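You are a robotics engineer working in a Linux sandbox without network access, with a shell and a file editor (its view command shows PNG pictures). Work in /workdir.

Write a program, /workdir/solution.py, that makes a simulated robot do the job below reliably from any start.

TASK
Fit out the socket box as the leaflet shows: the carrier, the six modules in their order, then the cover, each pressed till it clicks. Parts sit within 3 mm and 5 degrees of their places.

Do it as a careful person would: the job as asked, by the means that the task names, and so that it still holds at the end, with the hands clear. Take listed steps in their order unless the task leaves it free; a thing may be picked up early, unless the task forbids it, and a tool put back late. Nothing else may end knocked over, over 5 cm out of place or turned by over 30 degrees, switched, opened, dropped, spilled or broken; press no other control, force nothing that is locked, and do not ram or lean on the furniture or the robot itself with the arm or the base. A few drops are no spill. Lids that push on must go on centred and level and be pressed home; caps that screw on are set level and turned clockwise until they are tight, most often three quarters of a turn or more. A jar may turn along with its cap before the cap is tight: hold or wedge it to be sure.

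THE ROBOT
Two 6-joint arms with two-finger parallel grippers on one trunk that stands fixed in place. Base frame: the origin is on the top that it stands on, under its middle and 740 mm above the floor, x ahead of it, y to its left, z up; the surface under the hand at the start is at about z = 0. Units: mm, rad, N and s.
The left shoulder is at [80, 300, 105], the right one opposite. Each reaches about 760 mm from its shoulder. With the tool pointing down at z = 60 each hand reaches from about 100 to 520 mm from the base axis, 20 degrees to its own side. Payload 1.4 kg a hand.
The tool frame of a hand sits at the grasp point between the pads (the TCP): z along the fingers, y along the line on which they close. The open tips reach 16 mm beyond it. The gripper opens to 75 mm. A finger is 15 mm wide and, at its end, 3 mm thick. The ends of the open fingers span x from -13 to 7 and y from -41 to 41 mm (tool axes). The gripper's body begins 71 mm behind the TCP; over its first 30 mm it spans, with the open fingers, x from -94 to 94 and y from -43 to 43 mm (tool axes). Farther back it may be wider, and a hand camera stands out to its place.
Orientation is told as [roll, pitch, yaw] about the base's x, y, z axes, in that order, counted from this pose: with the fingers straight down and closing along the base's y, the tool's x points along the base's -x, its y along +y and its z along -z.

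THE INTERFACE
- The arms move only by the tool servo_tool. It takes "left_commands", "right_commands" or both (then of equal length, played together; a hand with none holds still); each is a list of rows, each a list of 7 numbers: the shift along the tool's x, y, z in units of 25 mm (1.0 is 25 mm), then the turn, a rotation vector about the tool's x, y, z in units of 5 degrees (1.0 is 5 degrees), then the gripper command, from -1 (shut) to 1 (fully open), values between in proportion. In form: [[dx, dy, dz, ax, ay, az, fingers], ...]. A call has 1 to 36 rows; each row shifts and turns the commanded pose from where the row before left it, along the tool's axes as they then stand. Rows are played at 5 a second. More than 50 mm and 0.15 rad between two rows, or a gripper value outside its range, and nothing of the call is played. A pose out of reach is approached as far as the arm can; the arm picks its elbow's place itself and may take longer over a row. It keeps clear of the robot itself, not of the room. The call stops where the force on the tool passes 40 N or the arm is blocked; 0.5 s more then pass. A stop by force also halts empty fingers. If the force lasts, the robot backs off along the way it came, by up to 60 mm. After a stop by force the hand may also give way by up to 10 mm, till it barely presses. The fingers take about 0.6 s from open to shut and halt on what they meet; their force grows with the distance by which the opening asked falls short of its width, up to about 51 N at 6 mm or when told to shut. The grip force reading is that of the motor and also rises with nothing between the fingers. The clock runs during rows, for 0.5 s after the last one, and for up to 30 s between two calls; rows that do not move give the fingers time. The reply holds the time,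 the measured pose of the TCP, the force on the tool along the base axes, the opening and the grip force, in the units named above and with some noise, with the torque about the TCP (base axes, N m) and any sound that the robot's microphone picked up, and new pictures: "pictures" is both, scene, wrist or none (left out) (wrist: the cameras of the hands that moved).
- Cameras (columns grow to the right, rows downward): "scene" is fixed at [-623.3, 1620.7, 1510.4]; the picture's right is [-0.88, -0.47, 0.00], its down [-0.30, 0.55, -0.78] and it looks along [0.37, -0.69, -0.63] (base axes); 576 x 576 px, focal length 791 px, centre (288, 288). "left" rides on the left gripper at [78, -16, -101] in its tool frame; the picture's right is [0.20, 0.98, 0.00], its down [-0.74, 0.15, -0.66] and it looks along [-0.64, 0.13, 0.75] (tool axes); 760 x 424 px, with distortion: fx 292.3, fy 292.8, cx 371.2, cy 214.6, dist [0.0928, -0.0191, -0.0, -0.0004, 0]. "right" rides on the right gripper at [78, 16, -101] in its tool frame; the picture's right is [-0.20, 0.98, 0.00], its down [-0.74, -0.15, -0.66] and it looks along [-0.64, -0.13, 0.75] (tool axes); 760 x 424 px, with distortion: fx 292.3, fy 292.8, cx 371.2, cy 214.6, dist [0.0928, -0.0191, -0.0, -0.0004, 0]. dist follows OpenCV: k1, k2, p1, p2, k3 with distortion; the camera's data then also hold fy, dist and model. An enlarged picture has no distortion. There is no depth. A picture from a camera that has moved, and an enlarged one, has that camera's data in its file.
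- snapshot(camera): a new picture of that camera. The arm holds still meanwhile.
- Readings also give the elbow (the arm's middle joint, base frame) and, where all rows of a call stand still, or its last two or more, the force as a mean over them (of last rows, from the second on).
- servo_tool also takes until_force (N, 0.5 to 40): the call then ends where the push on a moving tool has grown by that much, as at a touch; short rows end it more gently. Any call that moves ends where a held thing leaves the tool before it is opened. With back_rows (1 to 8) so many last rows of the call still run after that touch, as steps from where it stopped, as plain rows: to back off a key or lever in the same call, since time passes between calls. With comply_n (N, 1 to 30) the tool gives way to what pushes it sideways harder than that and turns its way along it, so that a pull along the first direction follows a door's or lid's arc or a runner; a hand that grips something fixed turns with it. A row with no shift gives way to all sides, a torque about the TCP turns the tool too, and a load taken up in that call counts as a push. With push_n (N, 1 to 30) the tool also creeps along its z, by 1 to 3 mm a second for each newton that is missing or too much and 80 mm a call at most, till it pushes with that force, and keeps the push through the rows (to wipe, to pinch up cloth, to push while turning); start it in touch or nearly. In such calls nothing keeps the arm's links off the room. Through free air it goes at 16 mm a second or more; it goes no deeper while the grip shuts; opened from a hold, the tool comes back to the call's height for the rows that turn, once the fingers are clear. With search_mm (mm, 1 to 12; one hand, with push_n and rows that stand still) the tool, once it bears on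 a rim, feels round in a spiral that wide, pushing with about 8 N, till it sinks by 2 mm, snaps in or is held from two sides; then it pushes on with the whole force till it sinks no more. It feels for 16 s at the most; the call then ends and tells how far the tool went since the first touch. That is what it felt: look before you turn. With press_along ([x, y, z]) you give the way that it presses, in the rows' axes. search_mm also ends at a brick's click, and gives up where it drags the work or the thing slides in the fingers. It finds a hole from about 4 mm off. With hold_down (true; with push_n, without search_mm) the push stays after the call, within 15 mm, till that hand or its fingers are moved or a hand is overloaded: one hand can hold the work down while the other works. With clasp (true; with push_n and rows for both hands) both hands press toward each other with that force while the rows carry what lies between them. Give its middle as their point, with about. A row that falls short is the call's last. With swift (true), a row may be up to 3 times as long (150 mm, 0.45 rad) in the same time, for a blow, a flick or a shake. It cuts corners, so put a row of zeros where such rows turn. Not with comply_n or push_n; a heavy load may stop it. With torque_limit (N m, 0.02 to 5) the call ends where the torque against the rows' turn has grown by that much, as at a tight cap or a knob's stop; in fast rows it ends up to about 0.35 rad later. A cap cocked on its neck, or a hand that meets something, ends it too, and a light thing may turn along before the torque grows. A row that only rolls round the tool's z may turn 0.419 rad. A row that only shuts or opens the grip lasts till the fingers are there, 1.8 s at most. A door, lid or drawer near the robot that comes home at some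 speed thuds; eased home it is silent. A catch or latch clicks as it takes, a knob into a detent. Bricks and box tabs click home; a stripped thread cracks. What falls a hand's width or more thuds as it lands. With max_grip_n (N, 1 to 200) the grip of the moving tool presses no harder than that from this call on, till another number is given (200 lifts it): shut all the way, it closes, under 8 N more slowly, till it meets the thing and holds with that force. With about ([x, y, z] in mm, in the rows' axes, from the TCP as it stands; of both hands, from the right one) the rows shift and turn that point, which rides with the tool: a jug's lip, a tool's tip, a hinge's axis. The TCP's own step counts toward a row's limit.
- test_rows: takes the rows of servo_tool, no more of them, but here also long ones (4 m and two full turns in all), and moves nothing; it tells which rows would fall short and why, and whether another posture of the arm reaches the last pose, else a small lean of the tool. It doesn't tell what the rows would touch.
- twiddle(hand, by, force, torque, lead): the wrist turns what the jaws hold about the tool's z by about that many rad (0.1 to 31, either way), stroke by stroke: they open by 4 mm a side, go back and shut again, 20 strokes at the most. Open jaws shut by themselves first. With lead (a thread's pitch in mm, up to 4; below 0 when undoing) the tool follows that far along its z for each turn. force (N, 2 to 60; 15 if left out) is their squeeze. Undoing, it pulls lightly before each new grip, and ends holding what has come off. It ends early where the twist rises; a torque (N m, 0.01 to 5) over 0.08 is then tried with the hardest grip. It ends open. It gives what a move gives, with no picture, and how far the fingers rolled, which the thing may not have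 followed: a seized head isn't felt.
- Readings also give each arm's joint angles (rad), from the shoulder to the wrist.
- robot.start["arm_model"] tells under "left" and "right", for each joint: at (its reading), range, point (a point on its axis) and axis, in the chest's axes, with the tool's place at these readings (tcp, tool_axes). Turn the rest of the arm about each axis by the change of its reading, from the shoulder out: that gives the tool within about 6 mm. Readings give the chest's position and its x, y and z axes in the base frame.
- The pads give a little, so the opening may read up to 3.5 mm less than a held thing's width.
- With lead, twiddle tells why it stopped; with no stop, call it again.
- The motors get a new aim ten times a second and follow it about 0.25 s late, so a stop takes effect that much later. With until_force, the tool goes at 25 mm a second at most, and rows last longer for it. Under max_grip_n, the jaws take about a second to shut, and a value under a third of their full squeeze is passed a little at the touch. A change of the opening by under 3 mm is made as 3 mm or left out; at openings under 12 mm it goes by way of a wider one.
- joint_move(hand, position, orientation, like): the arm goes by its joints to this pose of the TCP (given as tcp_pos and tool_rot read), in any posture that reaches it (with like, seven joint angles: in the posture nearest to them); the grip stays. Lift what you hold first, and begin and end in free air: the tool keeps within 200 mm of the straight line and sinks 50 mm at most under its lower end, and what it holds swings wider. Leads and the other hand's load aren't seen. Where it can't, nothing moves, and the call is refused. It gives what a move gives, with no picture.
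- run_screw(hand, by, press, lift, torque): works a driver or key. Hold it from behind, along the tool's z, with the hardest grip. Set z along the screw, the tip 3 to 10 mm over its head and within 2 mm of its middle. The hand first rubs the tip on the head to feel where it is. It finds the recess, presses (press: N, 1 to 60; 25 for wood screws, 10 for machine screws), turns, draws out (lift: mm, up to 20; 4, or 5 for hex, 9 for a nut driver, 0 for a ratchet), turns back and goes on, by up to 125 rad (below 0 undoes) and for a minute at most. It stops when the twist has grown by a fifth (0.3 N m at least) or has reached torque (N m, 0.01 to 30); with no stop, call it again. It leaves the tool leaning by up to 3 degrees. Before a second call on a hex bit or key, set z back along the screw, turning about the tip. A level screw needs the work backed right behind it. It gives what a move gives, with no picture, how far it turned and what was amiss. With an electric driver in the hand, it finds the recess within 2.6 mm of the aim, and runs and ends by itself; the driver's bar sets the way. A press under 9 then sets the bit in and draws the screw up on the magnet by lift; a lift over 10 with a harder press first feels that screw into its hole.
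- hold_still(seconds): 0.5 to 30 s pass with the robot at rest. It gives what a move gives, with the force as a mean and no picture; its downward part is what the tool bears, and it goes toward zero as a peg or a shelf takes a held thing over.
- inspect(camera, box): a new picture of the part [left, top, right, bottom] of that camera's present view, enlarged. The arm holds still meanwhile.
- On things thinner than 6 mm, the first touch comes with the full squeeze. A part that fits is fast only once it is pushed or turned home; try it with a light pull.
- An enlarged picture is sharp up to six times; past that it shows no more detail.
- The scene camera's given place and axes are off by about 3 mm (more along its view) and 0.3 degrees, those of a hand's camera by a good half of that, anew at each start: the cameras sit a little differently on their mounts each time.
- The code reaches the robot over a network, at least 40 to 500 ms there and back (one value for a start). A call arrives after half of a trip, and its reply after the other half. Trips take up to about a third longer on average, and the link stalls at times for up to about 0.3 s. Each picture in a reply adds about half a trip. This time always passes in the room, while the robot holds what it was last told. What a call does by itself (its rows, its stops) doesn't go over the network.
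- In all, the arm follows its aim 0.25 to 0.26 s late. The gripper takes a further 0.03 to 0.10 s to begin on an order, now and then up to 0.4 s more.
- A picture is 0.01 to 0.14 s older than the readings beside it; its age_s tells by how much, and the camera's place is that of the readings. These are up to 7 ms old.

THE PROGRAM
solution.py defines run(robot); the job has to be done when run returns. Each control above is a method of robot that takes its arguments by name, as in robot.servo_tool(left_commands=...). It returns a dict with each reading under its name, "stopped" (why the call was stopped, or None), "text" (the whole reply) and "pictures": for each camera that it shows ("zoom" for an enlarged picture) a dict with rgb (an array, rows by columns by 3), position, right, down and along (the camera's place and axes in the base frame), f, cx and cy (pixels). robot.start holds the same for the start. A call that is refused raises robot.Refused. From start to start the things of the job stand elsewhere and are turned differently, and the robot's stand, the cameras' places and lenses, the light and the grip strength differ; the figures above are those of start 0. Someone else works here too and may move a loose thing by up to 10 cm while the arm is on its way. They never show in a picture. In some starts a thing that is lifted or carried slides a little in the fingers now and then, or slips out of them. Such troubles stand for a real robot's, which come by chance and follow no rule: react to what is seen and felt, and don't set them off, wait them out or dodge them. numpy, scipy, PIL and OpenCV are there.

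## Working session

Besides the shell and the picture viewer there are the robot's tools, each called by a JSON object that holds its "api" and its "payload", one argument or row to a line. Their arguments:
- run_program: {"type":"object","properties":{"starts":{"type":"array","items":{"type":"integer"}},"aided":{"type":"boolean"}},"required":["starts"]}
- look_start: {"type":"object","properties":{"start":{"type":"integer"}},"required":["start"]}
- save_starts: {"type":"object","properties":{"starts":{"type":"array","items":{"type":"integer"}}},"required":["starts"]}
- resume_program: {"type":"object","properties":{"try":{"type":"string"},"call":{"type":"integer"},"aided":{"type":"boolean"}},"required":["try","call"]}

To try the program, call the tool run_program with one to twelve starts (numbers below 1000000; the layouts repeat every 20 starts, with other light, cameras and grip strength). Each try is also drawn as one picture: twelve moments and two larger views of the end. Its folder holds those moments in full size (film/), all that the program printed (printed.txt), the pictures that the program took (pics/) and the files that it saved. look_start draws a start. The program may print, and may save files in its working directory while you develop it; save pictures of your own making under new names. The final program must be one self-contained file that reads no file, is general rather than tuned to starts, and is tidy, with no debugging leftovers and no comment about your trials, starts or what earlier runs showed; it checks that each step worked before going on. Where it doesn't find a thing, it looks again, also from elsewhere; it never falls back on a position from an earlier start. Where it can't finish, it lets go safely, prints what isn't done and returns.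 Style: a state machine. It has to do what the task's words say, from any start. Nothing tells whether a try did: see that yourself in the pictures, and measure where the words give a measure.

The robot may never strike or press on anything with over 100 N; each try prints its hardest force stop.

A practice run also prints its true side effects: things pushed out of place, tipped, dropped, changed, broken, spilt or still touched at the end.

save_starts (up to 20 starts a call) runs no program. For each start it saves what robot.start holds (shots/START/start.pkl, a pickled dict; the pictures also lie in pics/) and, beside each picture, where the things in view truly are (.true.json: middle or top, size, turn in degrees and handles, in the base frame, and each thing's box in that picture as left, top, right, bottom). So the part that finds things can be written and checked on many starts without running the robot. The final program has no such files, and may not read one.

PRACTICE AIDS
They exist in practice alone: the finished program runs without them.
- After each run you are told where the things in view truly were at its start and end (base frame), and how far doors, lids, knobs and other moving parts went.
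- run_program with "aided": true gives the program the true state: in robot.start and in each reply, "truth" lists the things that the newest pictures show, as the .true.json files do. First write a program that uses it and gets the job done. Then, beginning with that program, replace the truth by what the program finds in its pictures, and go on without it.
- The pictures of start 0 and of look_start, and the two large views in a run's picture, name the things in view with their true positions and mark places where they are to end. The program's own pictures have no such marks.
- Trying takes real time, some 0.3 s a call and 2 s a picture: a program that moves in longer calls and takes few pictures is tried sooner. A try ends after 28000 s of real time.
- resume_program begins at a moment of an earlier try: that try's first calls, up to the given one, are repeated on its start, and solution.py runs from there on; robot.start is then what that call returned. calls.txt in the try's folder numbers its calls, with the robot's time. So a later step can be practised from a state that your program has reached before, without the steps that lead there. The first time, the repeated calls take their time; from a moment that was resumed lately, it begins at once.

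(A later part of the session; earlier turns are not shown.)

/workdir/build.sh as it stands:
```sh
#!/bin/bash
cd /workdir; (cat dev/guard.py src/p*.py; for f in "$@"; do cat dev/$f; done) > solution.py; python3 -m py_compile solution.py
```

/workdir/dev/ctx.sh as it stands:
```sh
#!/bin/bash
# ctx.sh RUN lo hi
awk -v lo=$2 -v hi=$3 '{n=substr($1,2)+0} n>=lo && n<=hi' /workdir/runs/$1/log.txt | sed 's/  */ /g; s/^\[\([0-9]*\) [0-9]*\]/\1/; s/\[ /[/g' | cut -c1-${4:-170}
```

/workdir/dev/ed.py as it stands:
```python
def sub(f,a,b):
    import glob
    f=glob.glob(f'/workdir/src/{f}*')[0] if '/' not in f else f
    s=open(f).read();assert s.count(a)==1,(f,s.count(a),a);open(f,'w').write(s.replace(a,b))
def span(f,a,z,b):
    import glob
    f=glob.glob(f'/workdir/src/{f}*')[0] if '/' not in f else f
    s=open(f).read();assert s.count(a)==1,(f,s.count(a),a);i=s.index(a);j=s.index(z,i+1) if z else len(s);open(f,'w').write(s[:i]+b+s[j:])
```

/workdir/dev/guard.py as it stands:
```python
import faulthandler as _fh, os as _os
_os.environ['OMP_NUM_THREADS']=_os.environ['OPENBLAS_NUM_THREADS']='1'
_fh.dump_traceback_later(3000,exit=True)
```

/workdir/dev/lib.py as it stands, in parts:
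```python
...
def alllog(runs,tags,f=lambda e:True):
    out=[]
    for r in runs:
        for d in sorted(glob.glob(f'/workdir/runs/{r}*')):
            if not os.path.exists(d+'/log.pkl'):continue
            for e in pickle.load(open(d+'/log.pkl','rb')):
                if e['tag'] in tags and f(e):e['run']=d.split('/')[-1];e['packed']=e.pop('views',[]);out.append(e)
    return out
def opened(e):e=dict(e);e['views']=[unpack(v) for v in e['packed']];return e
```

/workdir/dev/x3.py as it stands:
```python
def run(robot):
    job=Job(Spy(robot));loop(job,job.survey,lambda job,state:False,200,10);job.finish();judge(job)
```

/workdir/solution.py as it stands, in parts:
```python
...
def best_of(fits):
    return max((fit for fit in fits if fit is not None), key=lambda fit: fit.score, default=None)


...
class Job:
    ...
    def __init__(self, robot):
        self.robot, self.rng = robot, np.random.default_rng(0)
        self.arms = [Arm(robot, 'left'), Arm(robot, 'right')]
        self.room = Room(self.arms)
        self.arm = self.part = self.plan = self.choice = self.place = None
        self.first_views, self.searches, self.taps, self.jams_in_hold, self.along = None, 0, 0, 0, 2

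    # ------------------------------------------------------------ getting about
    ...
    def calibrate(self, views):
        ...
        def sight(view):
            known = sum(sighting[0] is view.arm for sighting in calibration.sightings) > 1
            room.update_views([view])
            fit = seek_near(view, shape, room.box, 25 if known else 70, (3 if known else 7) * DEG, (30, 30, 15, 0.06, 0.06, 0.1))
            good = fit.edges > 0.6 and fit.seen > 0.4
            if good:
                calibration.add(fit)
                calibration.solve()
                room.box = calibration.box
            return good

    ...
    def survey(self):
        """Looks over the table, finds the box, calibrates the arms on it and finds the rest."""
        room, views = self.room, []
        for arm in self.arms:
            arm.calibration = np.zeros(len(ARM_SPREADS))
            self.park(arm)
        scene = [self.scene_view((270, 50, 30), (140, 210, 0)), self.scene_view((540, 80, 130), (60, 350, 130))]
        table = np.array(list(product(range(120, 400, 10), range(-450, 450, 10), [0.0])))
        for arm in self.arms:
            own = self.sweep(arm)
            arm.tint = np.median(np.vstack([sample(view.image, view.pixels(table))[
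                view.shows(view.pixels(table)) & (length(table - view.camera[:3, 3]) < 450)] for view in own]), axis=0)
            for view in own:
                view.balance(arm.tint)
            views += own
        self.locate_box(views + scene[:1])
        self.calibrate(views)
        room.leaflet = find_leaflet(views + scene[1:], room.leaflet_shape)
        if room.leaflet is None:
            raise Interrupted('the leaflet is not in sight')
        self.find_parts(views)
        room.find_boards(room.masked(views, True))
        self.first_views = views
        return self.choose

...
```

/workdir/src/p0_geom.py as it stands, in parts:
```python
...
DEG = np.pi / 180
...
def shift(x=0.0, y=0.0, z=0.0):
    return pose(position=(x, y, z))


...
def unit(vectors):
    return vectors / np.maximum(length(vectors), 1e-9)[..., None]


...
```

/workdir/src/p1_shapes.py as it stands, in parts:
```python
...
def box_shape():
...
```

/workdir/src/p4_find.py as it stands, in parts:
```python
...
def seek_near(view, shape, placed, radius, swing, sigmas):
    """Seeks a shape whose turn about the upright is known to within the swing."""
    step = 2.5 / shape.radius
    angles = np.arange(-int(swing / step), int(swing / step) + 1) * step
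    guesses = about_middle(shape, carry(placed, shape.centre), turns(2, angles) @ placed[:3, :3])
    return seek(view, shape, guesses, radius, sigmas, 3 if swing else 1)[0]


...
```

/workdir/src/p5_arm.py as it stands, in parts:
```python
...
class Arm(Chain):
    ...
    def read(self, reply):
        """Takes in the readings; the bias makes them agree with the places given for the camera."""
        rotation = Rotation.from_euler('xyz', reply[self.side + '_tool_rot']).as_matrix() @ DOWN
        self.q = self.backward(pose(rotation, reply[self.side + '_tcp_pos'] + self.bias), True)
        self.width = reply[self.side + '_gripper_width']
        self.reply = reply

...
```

View /workdir/pics/a.png

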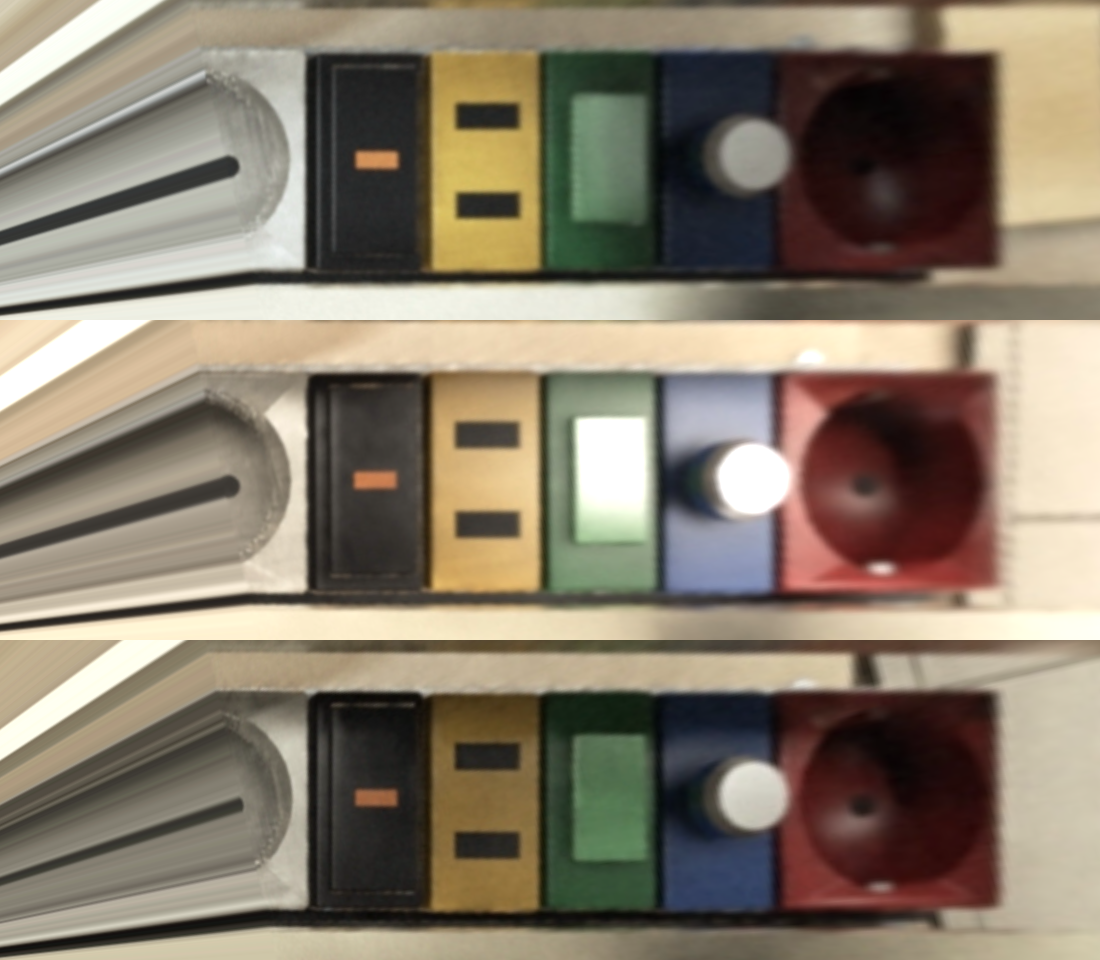

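```bash
cd /workdir; dev/ctx.sh 035_start92 0 110 | head -40; echo; grep -n "stopped\|41" runs/035_start94/printed.txt | head; cat dev/shw.py
```

```text
0 == survey 
43 BADSIGHT left 0.45 0.84
43 BADSIGHT left 0.57 0.46
43 BADSIGHT left 0.39 0.25
43 BADSIGHT right 0.49 0.93
53 BADSIGHT left 0.38 0.93
66 BADSIGHT right 0.48 0.88
68 BADSIGHT right 0.33 0.93
70 BADSIGHT right 0.58 0.99
70 INTERRUPTED the box is not where it was
70 == recover 
70 == survey 
108 BADSIGHT left 0.63 0.29

3:The press ended early: stopped in row 3 (left hand): the force on the tool passed its limit at 41 N (the readings are from after the stop); the commanded pose is now the measured one.
5:The press ended early: stopped in row 3 (left hand): the force on the tool passed its limit at 41 N (the readings are from after the stop); the commanded pose is now the measured one.
6:412 press the black rocker did not go in
7:The press ended early: stopped in row 3 (left hand): the force on the tool passed its limit at 41 N (the readings are from after the stop); the commanded pose is now the measured one.
exec(open('/workdir/dev/lib.py').read())
ims=[]
for a in sys.argv[1:]:
    run,ns=a.split(':');ns=[int(n) for n in ns.split(',')]
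    for e in pickle.load(open(f'/workdir/runs/{run}/log.pkl','rb')):
        if e.get('n') in ns:
            e['views']=[unpack(v) for v in e['views']]
            for k in range(len(e['views'])):ims.append(cv2.convertScaleAbs(shown(e,k,0.7),None,1.35))
cv2.imwrite('/workdir/pics/a.png',grid(ims,2 if len(ims)<5 else 3))
```

```bash
cd /workdir; python3 dev/shw.py 035_start92:43,53,66,68,70; grep -c BADSIGHT runs/03[0-5]_*/log.txt | awk -F: '$2>1' | tr '\n' ' '
```

```text
runs/033_start58/log.txt:2 runs/033_start61/log.txt:5 runs/033_start69/log.txt:2 runs/033_start71/log.txt:4 runs/033_start72/log.txt:2 runs/033_start73/log.txt:5 runs/033_start74/log.txt:6 runs/033_start76/log.txt:2 runs/033_start78/log.txt:2 runs/034_start69/log.txt:2 runs/034_start79/log.txt:2 runs/034_start80/log.txt:2 runs/034_start82/log.txt:6 runs/034_start83/log.txt:4 runs/034_start84/log.txt:4 runs/034_start85/log.txt:2 runs/034_start86/log.txt:5 runs/034_start87/log.txt:4 runs/034_start88/log.txt:7 runs/034_start89/log.txt:3 runs/035_start81/log.txt:5 runs/035_start90/log.txt:2 runs/035_start91/log.txt:3 runs/035_start92/log.txt:11 runs/035_start93/log.txt:3 runs/035_start94/log.txt:4 runs/035_start96/log.txt:2 runs/035_start98/log.txt:2 runs/035_start99/log.txt:3 
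```

View /workdir/pics/a.png

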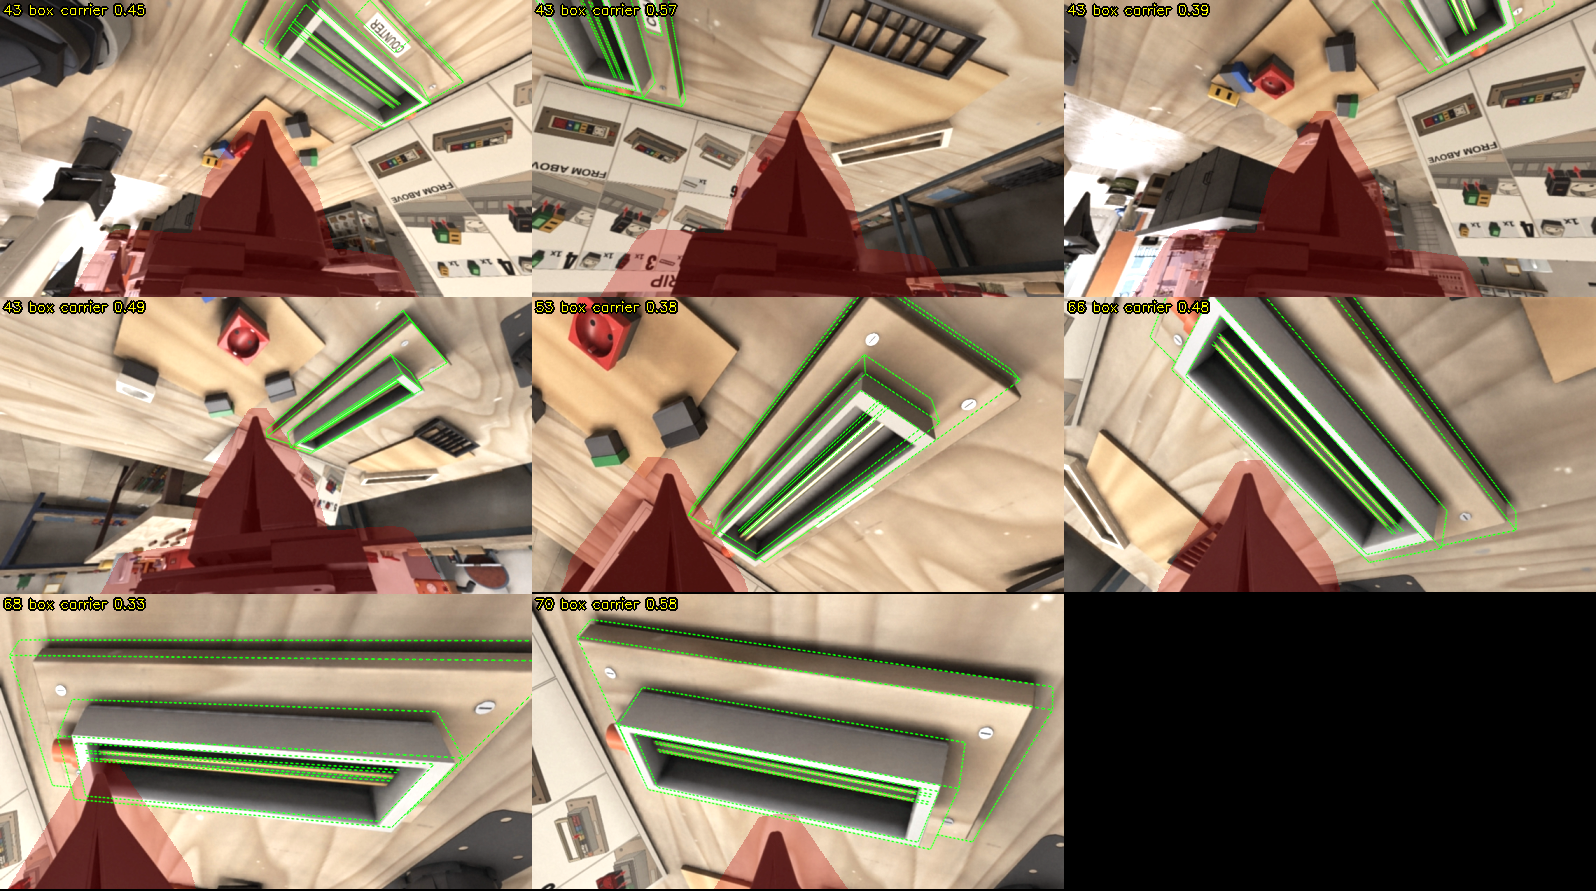

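```bash
cd /workdir; cat > /tmp/t.py <<'E'
exec(open('/workdir/dev/lib.py').read())
L=alllog(['034','035'],['box'],lambda e:'tool' not in e)
print(len(L));shape=box_shape();res=[]
for e in L:
    e=opened(e);v=e['views'][0];v.arm=None
    d=unit(v.camera[:3,3]-e['guess'][:3,3]);row=[]
    t=time.time()
    for depth in (0,-14,14,-28,28):
        f=seek_near(v,shape,shift(*depth*d)@e['guess'],25,3*DEG,(30,30,15,.06,.06,.1));row.append(f.edges)
    res.append([e['m'],f.seen]+row)
res=np.array(res);ok=res[:,1]>.4
print(ok.sum(),(time.time()-t)/5)
for k in(1,2,3,5):print(k,(res[ok,2:2+k].max(1)>.6).sum())
print(res[ok][:40])
E
python3 /tmp/t.py
```

```text
78
46 0.08324294090270996
1 4
2 10
3 11
5 12
[[0.3  0.57 0.32 0.75 0.43 0.56 0.37]
 [0.59 0.87 0.69 0.69 0.42 0.61 0.46]
 [0.58 0.83 0.58 0.53 0.46 0.41 0.4 ]
 [0.54 0.66 0.54 0.43 0.47 0.49 0.46]
 [0.44 0.73 0.37 0.39 0.38 0.38 0.38]
 [0.41 0.75 0.36 0.35 0.37 0.33 0.33]
 [0.56 0.92 0.39 0.36 0.36 0.36 0.36]
 [0.48 0.67 0.39 0.41 0.39 0.33 0.39]
 [0.44 0.9  0.43 0.39 0.32 0.27 0.32]
 [0.57 0.79 0.57 0.54 0.57 0.44 0.57]
 [0.59 0.59 0.59 0.57 0.59 0.48 0.52]
 [0.58 0.97 0.59 0.51 0.52 0.48 0.45]
 [0.59 0.95 0.47 0.52 0.48 0.51 0.55]
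 [0.45 0.59 0.51 0.51 0.51 0.49 0.53]
 [0.51 0.97 0.52 0.72 0.52 0.42 0.49]
 [0.56 0.84 0.56 0.58 0.52 0.5  0.59]
 [0.46 0.98 0.54 0.46 0.4  0.44 0.38]
 [0.54 0.93 0.45 0.49 0.41 0.36 0.42]
 [0.55 0.6  0.28 0.47 0.29 0.39 0.37]
 [0.49 0.96 0.5  0.49 0.53 0.46 0.73]
 [0.48 0.77 0.48 0.48 0.74 0.45 0.55]
 [0.59 0.78 0.59 0.53 0.43 0.5  0.41]
 [0.4  0.5  0.7  0.7  0.55 0.67 0.33]
 [0.59 0.65 0.6  0.58 0.52 0.45 0.49]
 [0.55 0.95 0.55 0.43 0.45 0.39 0.38]
 [0.58 0.71 0.59 0.48 0.57 0.5  0.42]
 [0.39 0.72 0.38 0.28 0.49 0.45 0.44]
 [0.59 0.91 0.59 0.58 0.43 0.48 0.47]
 [0.59 0.46 0.59 0.59 0.57 0.6  0.57]
 [0.45 0.81 0.45 0.59 0.4  0.5  0.37]
 [0.49 0.95 0.51 0.51 0.45 0.45 0.45]
 [0.38 0.91 0.38 0.4  0.44 0.38 0.41]
 [0.48 0.79 0.5  0.7  0.51 0.39 0.39]
 [0.33 0.9  0.34 0.37 0.5  0.47 0.49]
 [0.58 0.95 0.57 0.8  0.49 0.44 0.49]
 [0.32 0.76 0.33 0.75 0.37 0.44 0.4 ]
 [0.38 0.9  0.75 0.52 0.39 0.35 0.35]
 [0.57 0.85 0.57 0.54 0.56 0.48 0.45]
 [0.42 0.62 0.44 0.43 0.44 0.51 0.48]
 [0.53 0.47 0.53 0.42 0.43 0.4  0.47]]
```

```bash
cd /workdir; cat runs/03[0-5]_*/printed.txt | grep -v "JUDGE\|All parts\|LEANT" | sed 's/^[0-9]* //; s/row [0-9]*/row N/; s/(left hand)\|(right hand)//' | cut -c1-90 | sort | uniq -c | sort -rn | head -50; ls -d runs/03[0-5]_* | wc -l; grep -l "survey the" runs/0*/printed.txt | tr '\n' ' '
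```

```text
     16 pick the fingers did not close on the carrier
     12 choose the carrier is out of reach
      9 press the carrier did not go in
      7 lower the carrier did not go in
      5 search the cover is not in sight
      5 search the carrier is not in sight
      5 pick the cover is not as it was
      4 pick the carrier is not as it was
      4 pick stopped in row N : the held thing left the tool; the commanded pose is now the 
      4 Not fitted: carrier, white socket, black rocker, yellow charger, green pilot light, blue d
      3 press the black rocker did not go in
      3 lower the cover did not go in
      3 The press ended early: stopped in row N : the force on the tool passed its limit at 41 N (
      2 steer the arm fell short
      2 right hand would fall short: row N (row 1: the arm would meet the robot's body; short by 2
      2 pick the black rocker is not as it was
      2 pick stopped in row N : the held thing left the tool; the commanded pose is now the
      2 pick stopped in row N : the force on the tool passed its limit at 40 N (the readings
      1 {'stopped': None, 'text': "right hand would fall short: row N, 36 (row 35: the arm would m
      1 {'stopped': None, 'text': "right hand would fall short: row N, 35, 36 (row 34: the arm wou
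      1 {'stopped': None, 'text': "right hand would fall short: row N, 34, 35, 36 (row 33: the arm
      1 {'stopped': None, 'text': "right hand would fall short: row N, 25, 26, 27, 28, 29, 30, 31,
      1 verify the carrier is not as it was
      1 survey the box is not where it was
      1 steer the box is not where it was
      1 set_down the yellow charger is not as it was
      1 set_down stopped in row N : the held thing left the tool; the commanded pose is now th
      1 set_down DEV DROP yellow charger from [ 352. -255.  143.]
      1 set_down DEV DROP yellow charger from [ 260. -409.   92.]
      1 set_down DEV DROP blue dimmer from [ 393. -289.  118.]
      1 set_down DEV DROP blue dimmer from [ 364. -298.  110.]
      1 set_down DEV DROP blue dimmer from [ 241. -210.   88.]
      1 right hand would fall short: row N (row 1: the arm would meet the robot's body; short by 4
      1 right hand would fall short: row N (row 1: the arm would meet the robot's body; short by 1
      1 pick the yellow charger is not as it was
      1 pick the white socket is not as it was
      1 pick the red socket is not as it was
      1 pick the blue dimmer is not as it was
      1 pick DEV DROP yellow charger from [ 317. -378.   47.]
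      1 pick DEV DROP red socket from [338. -99.  74.]
      1 pick DEV DROP red socket from [ 280. -290.   86.]
      1 pick DEV DROP red socket from [ 255. -272.   97.]
      1 pick DEV DROP red socket from [ 214. -210.   84.]
      1 pick DEV DROP green pilot light from [ 383. -192.   98.]
      1 pick DEV DROP green pilot light from [ 330. -145.   78.]
      1 pick DEV DROP cover from [368. 438.  62.]
      1 pick DEV DROP carrier from [326. 217.  72.]
      1 pick DEV DROP blue dimmer from [ 401. -268.   68.]
      1 pick DEV DROP blue dimmer from [ 231. -174.   76.]
      1 pick DEV DROP black rocker from [ 240. -159.   68.]
40
runs/019_start6/printed.txt runs/035_start92/printed.txt 
```

```bash
cd /workdir; cat src/p7*.py src/p3*.py
```

```text
# ---------------------------------------------------------------- choosing grasps and places

HOVER, FINGER_ROOM = 45.0, 11.0


def hover_over(tools, height=HOVER):
    """The tool poses raised, in the plane between the fingers."""
    closing = tools[..., :3, 1]
    return pose(position=height * unit(EZ - closing * closing[..., 2:])) @ tools


class Grasps:
    """The ways to hold a part: tool poses in its axes, widths, drawbacks, and which can seat it."""

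    LEANS, OFF_CENTRE = range(-170, 181, 10), 65

    def __init__(self, part):
        rows, half = [], part.shape.half
        if part.frame:
            tips = 8.5 if part.paint == 'dark' else 7
            for yaw, lean, along in product((0, 180), range(-30, 31, 10), (0, -25, 25, -50, 50, -80, 80)):
                drawback = min((along / 25) ** 2, 6) + (lean / 20) ** 2
                rows.append((yaw, 0, lean, along, tips + self.overhang(lean), 2 * half[1], drawback, abs(along) < self.OFF_CENTRE))
        else:
            for yaw, lean in product((0, 180, 90, 270), self.LEANS):
                width = 2 * half[1 if yaw % 180 == 0 else 0]
                if abs(lean) <= 30:
                    rows.append((yaw, 0, lean, 0, CAP_FOOT + 3 + self.overhang(lean), width, (lean / 25) ** 2, yaw % 180 == 0))
                elif abs(lean) <= 120:
                    rows.append((yaw, 0, lean, 2.5 * np.sign(lean), 32, width, 0.5, 0))
                else:
                    rows.append((yaw, 0, lean, 0, 10, width - 3, 1, 0))
            out = 8 if part.socket else 2.5
            for roll, lean in product((90, -90), self.LEANS):
                rows.append((0, roll, lean, out * np.sin(lean * DEG), half[2] + out * np.cos(lean * DEG), 2 * half[2], 2.5, 0))
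        yaw, roll, lean, aside, height, self.widths, self.drawbacks, seats = np.array(rows, float).T
        sides = shift(z=half[2]) @ pose(turns(2, yaw * DEG) @ turns(0, roll * DEG)) @ shift(z=-half[2])
        self.poses = sides @ pose(turns(1, lean * DEG) @ DOWN, np.c_[aside, 0 * aside, height]) @ shift(*-PAD)
        self.seats = seats > 0

    @staticmethod
    def overhang(lean):
        """How far a fingertip reaches below the middle of its pad."""
        return 5 * np.cos(lean * DEG) + 6 * abs(np.sin(lean * DEG))


class Plan:
    """What it costs to get a part to its seat, from each grasp and from each free place on the table."""

    ASKEW = 2.0

    def __init__(self, room, part):
        self.room, self.part, self.grasps = room, part, Grasps(part)
        self.setting_down = 5.0 + 3 * max(part.moves - 2, 0)
        self.failed = np.reshape(part.failed_grasps, (-1, 4, 4))
        self.seating = np.min([[self.seat_costs(arm, twin @ self.grasps.poses, self.grasps.widths) for arm in room.arms]
                               for twin in (np.eye(4), HALF_TURN)], axis=0)
        self.seating[:, ~self.grasps.seats] = np.inf
        self.onward, self.places, self.from_place = self.seating, None, None
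        if part in room.loose and self.choices().min() > self.setting_down:
            self.add_places()

    def strain(self, arm, tools, widths, hover=HOVER, without=()):
        """How risky it is to come down to each of these tool poses; infinite where it can't be done."""
        costs = np.full(len(tools), np.inf)
        index = np.nonzero((tools[:, 2, 2] < -0.45) & (length(tools[:, :3, 3] - arm.base) < 700))[0]
        index = index[arm.slack(arm.backward(tools[index])) > -0.1]
        low, high = arm.joints_for(tools[index]), arm.joints_for(hover_over(tools[index], hover))
        slack = np.minimum(arm.slack(low), arm.slack(high))
        obstacles = self.room.obstacles(arm, (self.part, *without), planning=True)
        for width in np.unique(widths[index]):
            own = (slack > 0.03) & (widths[index] == width)
            if own.any():
                gap = np.min([arm.clearance(q[own], obstacles, min(width + FINGER_ROOM, FULL_OPEN), wary=2.5)
                              for q in (low, (low + high) / 2, high)], axis=0)
                costs[index[own]] = np.where(gap > 0.7, (0.1 / slack[own]) ** 2 + (3 / np.maximum(gap, 0.7)) ** 2, np.inf)
        return costs + 1 + tools[:, 2, 2]

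    def seat_costs(self, arm, grasps, widths):
        """The cost of seating the part with each grasp; one that hides a module's foot from the camera is dear."""
        hidden = np.maximum(grasps[:, 2, 0] - 0.09, 0) * (not self.part.frame)
        tools = shift(z=5) @ self.room.box @ self.part.seat @ grasps
        return self.strain(arm, tools, widths, self.part.entry - 5) + (hidden / 0.12) ** 2

    def hold_costs(self, places, without=()):
        """The cost of each grasp by each arm at each of these poses of the part."""
        tools, widths = (places[:, None] @ self.grasps.poses).reshape(-1, 4, 4), np.tile(self.grasps.widths, len(places))
        return np.array([self.strain(arm, tools, widths, without=without).reshape(len(places), -1) for arm in self.room.arms])

    def picks(self, without=()):
        """The cost of taking the part from where it lies, by arm and grasp; one like those that failed is dear."""
        tools = self.part.pose @ self.grasps.poses
        likeness = np.exp(15 * (np.einsum('nij,kij->nk', tools[:, :3, :3], self.failed[:, :3, :3]) - 3)).sum(1)
        hidden = np.array([self.share_hidden(hover_over(tools, 18) @ arm.mount, without) for arm in self.room.arms])
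        return self.hold_costs(self.part.pose[None], without)[:, 0] + self.grasps.drawbacks + 1.5 * likeness ** 2 + 12 * hidden ** 2

    def share_hidden(self, cameras, without):
        """How much of a module other things hide from each of these cameras."""
        if self.part.frame:
            return np.zeros(len(cameras))
        shape = self.part.shape
        corners = carry(self.part.pose, shape.centre + 0.7 * CORNERS * shape.half)
        sights = corners[:, None] + unit(cameras[:, None, :3, 3] - corners)[:, :, None] * np.arange(8, 90, 8)[:, None]
        gaps = Obstacles(self.room.standing_blocks((self.part, *without)), -1000).gaps(sights.reshape(len(cameras), -1, 3))
        return (gaps.reshape(sights.shape[:3]) < 0).any(2).mean(1)

    def choices(self, without=()):
        return self.picks(without) + self.onward

    def free_places(self):
        """Poses in which the part could rest on a flat top, clear of other things."""
        part, shape, places = self.part, self.part.shape, []
        standing = Obstacles(TRUNK + self.room.standing_blocks((part,)), -1000)
        spots, chosen = np.array(list(product(range(140, 520, 10), range(-560, 680, 10), [20.0]))), []
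        spots = spots[np.ptp(self.room.level(spots[:, None] + CORNERS * 18), axis=1) == 0]
        room = np.minimum(standing.gaps(spots[:, None])[:, 0], 80)
        while room.max() > 40:
            chosen.append(spots[room.argmax()] * (1, 1, 0))
            room[length(spots[:, :2] - chosen[-1][:2]) < 48] = 0
        spots = np.reshape(chosen, (-1, 3))
        lying = (abs(part.pose[2, 1]) > 0.6, part.pose[2, 2] < 0.6 or not part.socket)
        rests = [(np.eye(3), np.pi)] + [(turns(axis, 85 * DEG), 2 * np.pi) for axis in (0, 1) if lying[axis] and not part.frame]
        for rotation in np.vstack([turns(2, np.arange(12) * span / 12) @ rest for rest, span in rests]):
            corners = (shape.corners - shape.centre) @ rotation.T
            levels = self.room.level(spots[:, None] + corners * (1 if part.frame else 0.7))
            flat = np.ptp(levels, axis=1) == 0
            placed = pose(rotation, spots[flat] + (levels[flat, :1] - corners[:, 2].min()) * EZ - rotation @ shape.centre)
            places.append(placed[standing.gaps(carry(placed, part.balls()[:, :3])).min(1) > 28])
        return np.vstack(places)

    def add_places(self):
        """Also weighs the ways that set the part down once or twice."""
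        self.places = self.free_places()
        if not len(self.places):
            return
        holds = self.hold_costs(self.places)
        puts = holds
        if not self.part.frame:
            by_lean = holds.reshape(*holds.shape[:2], -1, len(Grasps.LEANS))
            askew = np.minimum(np.roll(by_lean, 1, -1), np.roll(by_lean, -1, -1)).reshape(holds.shape)
            puts = np.minimum(holds, askew + self.ASKEW)
        for _ in range(2):
            self.from_place = (holds + self.grasps.drawbacks + self.onward[:, None]).min((0, 2))
            self.onward = np.minimum(self.seating, (puts + self.from_place[:, None]).min(1) + self.setting_down)

    def best_place(self, arm):
        """Where to set down what that arm holds: the cost, and the part's pose when it is let go."""
        if self.places is None:
            self.add_places()
        tilts = (0,) if self.part.frame else (0, 5, -5, 10, -10)
        options = []
        for tilt, twin in product(tilts if len(self.places) else (), (np.eye(4), HALF_TURN)):
            turned = self.places @ twin
            axis = arm.grasp[:3, 1]
            poses = shift(z=abs(tilt) * 0.15) @ turned @ nudged(np.eye(4), np.r_[0, 0, 0, axis * tilt * DEG], self.part.shape.centre)
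            costs = self.strain(arm, poses @ arm.grasp, np.full(len(poses), arm.width)) + self.ASKEW * (tilt / 10) ** 2
            costs += np.minimum(self.from_place, 1000)
            options.append((costs.min() + self.setting_down, poses[costs.argmin()]))
        return min(options, key=lambda option: option[0], default=(np.inf, None))


# ---------------------------------------------------------------- the arms' geometry

# Joint angles here count from the pose with the upper arm upright and the rest pointing
# ahead, about z, y, y, y, z and x, and are alike for both arms.
SHOULDER, UPPER_ARM = np.array([20.0, 0, 105]), np.array([0, 0, 264.0])
FOREARM, WRIST = np.array([245.0, 0, 60]), np.array([74.0, 0, 0])
FLANGE = pose([[0, 0, 1], [0, 1, 0], [-1, 0, 0]], (166.3, 0, -44))
CAMERA = pose(turns(1, -41.05 * DEG) @ turns(2, 90 * DEG), (79.3, 0, -101.05))
JOINT_LOW = np.array([-2.58, -1.536, -1.16, -1.536, -1.4, -2.059])
JOINT_HIGH = np.array([2.58, 2.059, 1.484, 1.536, 1.4, 2.059])
FULL_OPEN, TIP, PAD = 75.0, 16.0, np.array([1.0, 0, 11])

# How far off an arm may be: its joints' zeros, their sag, the camera's mount, the arm's foot.
ARM_SPREADS = np.r_[0.015, 0.015, 0.015, 0.05, 0.05, 0.05, [0.005] * 3, [1.5] * 3, [0.003] * 3, [20] * 3, 0.01, 0.01, 0.001]

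# Balls (x, z, radius) that fill a finger, and balls (x, y, z, radius) round the rest of the hand.
FINGER_BALLS = np.array([(5.5, 14.5, 1.5), (-3.5, 14.5, 1.5), (4, 4, 3), (-6, 4, 3), (-14, 4, 3),
                         (3, -8, 5), (-12, -8, 5), (-25, -8, 5), (0, -24, 10), (-18, -24, 10),
                         (-35, -24, 10), (-2, -45, 14), (-28, -45, 14), (-54, -45, 14), (-84, -60, 13)])
HAND_BALLS = np.array([(-82, 30, -74, 17), (-82, -30, -74, 17), (0, 30, -72, 17), (0, -30, -72, 17),
                       (-80, 0, -92, 21), (-44, 0, -95, 36), (-44, 0, -130, 36), (-44, 0, -166, 48),
                       (20, 10, -115, 14), (50, 13, -115, 14), (84, 17, -108, 21)], float)

# Blocks for the camera's post and the arms' feet: as they show, and as the robot keeps clear of them.
POST = [(shift(z=55), np.array([50.0, 36, 55])), (shift(z=23), np.array([36.0, 50, 23])),
        (pose(turns(1, -17 * DEG), (-90, 0, 370)), np.array([30.0, 30, 300]))]
STANDS = POST + [(shift(60, side * 300, 5), np.array([40.0, 104, 10])) for side in (1, -1)]
TRUNK = POST + [(shift(60, side * 300, 28), np.array([42.0, 106, 28])) for side in (1, -1)]


def finger_hulls(width):
    """The corners of the two fingers, in tool axes."""
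    outline = [(7, 16, 3), (-5, 16, 3), (8, -12, 8), (-34, -12, 8), (9, -45, 21), (9, -76, 21), (-94, -58, 21)]
    return [np.array([(x, side * (width / 2 + depth), z) for x, z, thick in outline for depth in (0, thick)])
            for side in (1, -1)]


def body_hull():
    return (-42, 0, -86) + CORNERS * (52, 44, 15)


def to_segment(points, a, b):
    """Distances of points (n, k, 3) from the segments a to b (n, 3)."""
    way, offsets = (b - a)[:, None], points - a[:, None]
    share = np.clip((offsets * way).sum(-1) / (way * way).sum(-1), 0, 1)
    return length(offsets - share[..., None] * way)


class Obstacles:
    """Blocks, each a pose and its half sizes, and a floor below which all is solid."""

    def __init__(self, blocks, floor):
        self.blocks, self.floor = blocks, floor

    def gaps(self, points):
        """How far each point of each set lies from the floor or a block near it."""
        points = points.astype(np.float32)
        gaps, low, high = points[..., 2] - self.floor, points.min(1) - 90, points.max(1) + 90
        for placed, half in self.blocks:
            reach = np.abs(placed[:3, :3]) @ half
            near = ((placed[:3, 3] + reach > low) & (placed[:3, 3] - reach < high)).all(1)
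            out = np.abs(carry(inverse(placed).astype(np.float32), points[near])) - np.float32(half)
            x, y, z = out[..., 0], out[..., 1], out[..., 2]
            outside = np.sqrt(np.maximum(x, 0) ** 2 + np.maximum(y, 0) ** 2 + np.maximum(z, 0) ** 2)
            gaps[near] = np.minimum(gaps[near], outside + np.minimum(np.maximum(np.maximum(x, y), z), 0))
        return gaps


class Chain:
    """One arm's kinematics. The joints as read differ from the true ones by the calibration.

    Daring is how much of its usual margin to the robot's own body the arm may give up.
    """

    def __init__(self, side):
        self.side = side
        self.sign = 1 if side == 'left' else -1
        self.base = np.array([60.0, 300.0 * self.sign, 0.0])
        self.calibration = np.zeros(len(ARM_SPREADS))
        self.barred, self.daring = np.zeros((0, 6)), 0.0

    def frames(self, q):
        """The shoulder, elbow, wrist pitch and wrist points, the last link's axes and the tool."""
        heading = turns(2, q[..., 0])
        upper, fore, last = (heading @ turns(1, q[..., 1:k].sum(-1)) for k in (2, 3, 4))
        shoulder = self.base + heading @ SHOULDER
        elbow = shoulder + upper @ UPPER_ARM
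        pitch = elbow + fore @ FOREARM
        wrist = pitch + last @ WRIST
        tool = pose(last @ turns(2, q[..., 4]) @ turns(0, q[..., 5]), wrist) @ FLANGE
        return shoulder, elbow, pitch, wrist, last, tool

    def forward(self, q):
        return self.frames(q)[-1]

    def backward(self, tool, stretched=False):
        """The joints for a tool pose; where it is out of reach, not a number or else those of the stretched arm."""
        flange = tool @ inverse(FLANGE)
        wrist = flange[..., :3, 3] - self.base
        heading = np.arctan2(wrist[..., 1], wrist[..., 0])
        M = turns(2, -heading) @ flange[..., :3, :3]
        pitch = np.arctan2(-M[..., 2, 0], M[..., 0, 0])
        pitch = np.where(pitch < -np.pi / 2, pitch + 2 * np.pi, pitch)
        out = length(wrist[..., :2]) - SHOULDER[0] - WRIST[0] * np.cos(pitch)
        up = wrist[..., 2] - SHOULDER[2] + WRIST[0] * np.sin(pitch)
        a, b, c = UPPER_ARM[2], length(FOREARM), np.hypot(out, up)
        cosine = (a * a + c * c - b * b) / (2 * a * c)
        upper = np.arctan2(out, up) - np.arccos(np.where(np.abs(cosine) < 1, cosine, 1 if stretched else np.nan))
        fore = np.arctan2(out - a * np.sin(upper), up - a * np.cos(upper)) - np.arctan2(FOREARM[0], FOREARM[2])
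        fore = np.where(fore < -np.pi, fore + 2 * np.pi, fore)
        return np.stack([heading, upper, fore - upper, pitch - fore, np.arcsin(np.clip(M[..., 1, 0], -1, 1)),
                         np.arctan2(-M[..., 1, 2], M[..., 1, 1])], -1)

    def offsets(self, q, calibration):
        """True less read joint angles: a fixed part, and a sag that grows with the overhang."""
        shoulder, elbow, pitch, _, _, tool = self.frames(q)
        ahead = turns(2, q[..., 0])[..., 0]
        hand = carry(tool, np.array([-40.0, 0, -110]))
        levers = [((mass - joint) * ahead).sum(-1) / 250
                  for mass, joint in (((hand + pitch + elbow) / 3, shoulder), ((hand + pitch) / 2, elbow), (hand, pitch))]
        zero = np.zeros(q.shape[:-1])
        return calibration[:6] + np.stack([zero, *(c * v for c, v in zip(calibration[6:9], levers)), zero, zero], -1)

    def tool_at(self, q, calibration=None):
        """Where the tool truly is when the joints read q."""
        calibration = self.calibration if calibration is None else calibration
        footing = nudged(np.eye(4), calibration[15:], self.base)
        return footing @ self.forward(q + self.offsets(q, calibration))

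    def joints_for(self, tool):
        """What the joints read when the tool truly is at that pose."""
        footing = nudged(np.eye(4), self.calibration[15:], self.base)
        q = self.backward(inverse(footing) @ tool)
        return q - self.offsets(q - self.offsets(q, self.calibration), self.calibration)

    @staticmethod
    def slack(q):
        """The least angle left to a joint's limit."""
        return np.nan_to_num(np.minimum(q - JOINT_LOW, JOINT_HIGH - q).min(-1), nan=-1)

    def hand_balls(self, width, load=None):
        x, z, radius = FINGER_BALLS.T
        balls = [np.c_[x, side * (width / 2 + np.minimum(radius, 12)), z, radius] for side in (1, -1)]
        balls.append(HAND_BALLS * (1, -self.sign, 1, 1))
        return np.vstack(balls if load is None else balls + [load])

    def clearance(self, q, obstacles, width, load=None, wary=0.0):
        """The least gap of the arm, the hand and its load to the room and the robot itself.

        The warier, the less a gap counts that lies far from the fingertips. Postures near
        those that the robot has barred count as blocked.
        """
        shoulder, elbow, pitch, wrist, last, tool = self.frames(q + self.offsets(q, self.calibration))
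        footing, hand = nudged(np.eye(4), self.calibration[15:], self.base), self.hand_balls(width, load)
        links = np.stack([wrist + 40 * last[..., 2], wrist + 75 * last[..., 2], pitch, 0.67 * pitch + 0.33 * elbow,
                          0.33 * pitch + 0.67 * elbow, elbow, (elbow + shoulder) / 2], 1)
        points = carry(footing, np.concatenate([carry(tool, hand[:, :3]), links], 1))
        elbow, pitch, radii = carry(footing, elbow), carry(footing, pitch), np.r_[hand[:, 3], 46, 44, 48, 40, 40, 55, 50]
        own = Obstacles(TRUNK, -1000).gaps(points)
        bulky = np.nonzero((hand[:, 3] > 12) | (np.arange(len(hand)) >= 2 * len(FINGER_BALLS)))[0]
        camera = [2 * len(FINGER_BALLS) + len(HAND_BALLS) - 1]
        for balls, a, b, radius in ((bulky, shoulder, elbow, 40), (bulky, self.base + 0 * shoulder, shoulder, 53), (camera, elbow, pitch, 24)):
            own[:, balls] = np.minimum(own[:, balls], to_segment(points[:, balls], a, b) - radius)
        gaps = np.minimum(obstacles.gaps(points), own + self.daring) - radii
        remote = np.r_[np.minimum(np.hypot(hand[:, 0], hand[:, 2] - TIP) / 150, 1), np.ones(7)]
        unlike = np.abs(q[:, None] - self.barred).max(2).min(1, initial=9)
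        return np.minimum((gaps / (1 + wary * remote)).min(1), 150 * unlike - 9)

    def jacobian(self, q, point):
        """How a point of the tool shifts, and how the tool turns, with each joint (base axes)."""
        tools = self.tool_at(np.vstack([q, q + 1e-4 * np.eye(6)]))
        spins = turn_of(tools[1:, :3, :3] @ tools[0, :3, :3].T)
        return np.c_[carry(tools[1:], point) - carry(tools[0], point), spins].T / 1e-4

    def between(self, a, b, stride):
        """Joint angles from a to b, so spaced that no part of the hand moves farther than the stride."""
        sweep = carry(self.forward(np.linspace(a, b, 5)), np.array([(0, 0, 30), (100, 0, -100), (-100, 0, -70)]))
        steps = length(np.diff(sweep, axis=0)).max() * 4 / stride
        return np.linspace(a, b, int(steps) + 2)

    def route(self, start, goal, obstacles, width, load, rng):
        """Joint angles to pass on a clear way from start to goal, or None."""
        ends = self.clearance(np.array([start, goal]), obstacles, width, load)
        tips = self.forward(np.array([start, goal]))[:, :3, 3]

        def shortfall(a, b, wanted):
            path = self.between(a, b, 14)
            away = length(self.forward(path)[:, None, :3, 3] - tips)
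            needed = np.minimum(wanted, (ends - 2 + 0.12 * away).min(1))
            return (needed - self.clearance(path, obstacles, width, load)).max()

        def raised(q, amount):
            lift = rng.uniform(0, 1, 3) * amount
            via = q + (0, -lift[0], lift[0] * rng.uniform(-0.5, 1.2) - 0.6 * lift[1], 0.6 * lift[1], 0, 0)
            return np.clip(via + rng.normal(size=6) * 0.25 * lift[2], JOINT_LOW + 0.08, JOINT_HIGH - 0.08)

        def withdrawn(q):
            """Joint angles with the hand raised and drawn toward the arm's foot."""
            tool = self.forward(q)
            way = rng.uniform(20, 120) * EZ + rng.uniform(0, 90) * unit((self.base - tool[:3, 3]) * (1, 1, 0))
            return np.clip(np.nan_to_num(self.backward(pose(position=way) @ tool) - q) + q, JOINT_LOW + 0.08, JOINT_HIGH - 0.08)

        for wanted, tries in ((25, 40), (15, 60), (7, 150), (4, 300)):
            if shortfall(start, goal, wanted) <= 0:
                return [goal]
            heads, tails = [start], [goal]
            for k in range(tries):
                amount, share = 0.25 + 1.0 * k / tries, rng.uniform(0, 0.6)
                head, tail = ((withdrawn(start), withdrawn(goal)) if k % 2 else
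                              (raised(start + share * (goal - start), amount), raised(goal + share * (start - goal), amount)))
                if shortfall(start, head, wanted) <= 0:
                    heads.append(head)
                    for via in tails[:1] + tails[:0:-1][:4]:
                        if shortfall(head, via, wanted) <= 0:
                            return [head, via, goal]
                if shortfall(tail, goal, wanted) <= 0:
                    tails.append(tail)
                    for via in heads[:1] + heads[:0:-1][:4]:
                        if shortfall(via, tail, wanted) <= 0:
                            return [via, tail, goal]
        return None
```

```bash
cd /workdir; cp solution.py /workdir/dev/final_036.py; cat > /tmp/e.py <<'E'
exec(open('/workdir/dev/ed.py').read())
sub('p8','''            fit = seek_near(view, shape, room.box, 25 if known else 70, (3 if known else 7) * DEG, (30, 30, 15, 0.06, 0.06, 0.1))
            good = fit.edges > 0.6 and fit.seen > 0.4
''','''            radius, swing, fit = *((25, 3 * DEG) if known else (70, 7 * DEG)), None
            for depth in 0, -14, 14:
                if fit is None or fit.edges < 0.65:
                    guess = shift(*depth * unit((view.camera - room.box)[:3, 3])) @ room.box
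                    fit = best_of([fit, seek_near(view, shape, guess, radius, swing, (30, 30, 15, 0.06, 0.06, 0.1))])
            good = fit.edges > max(0.66 - 0.04 * self.surveys, 0.5) - 0.02 and fit.seen > 0.4
''')
sub('p8','max(0.66 - 0.04 * self.surveys, 0.5) - 0.02','max(0.63 - 0.03 * self.surveys, 0.5)')
sub('p8','''        self.first_views, self.searches, self.taps, self.jams_in_hold, self.along = None, 0, 0, 0, 2
''','''        self.first_views, self.along = None, 2
        self.surveys = self.searches = self.taps = self.jams_in_hold = 0
''')
sub('p8','''        room, views = self.room, []
        for arm in self.arms:
            arm.calibration''','''        room, views = self.room, []
        self.surveys += 1
        for arm in self.arms:
            arm.calibration''')
E
python3 /tmp/e.py; ./build.sh hooks.py x3.py
```

```text
(no output)
```

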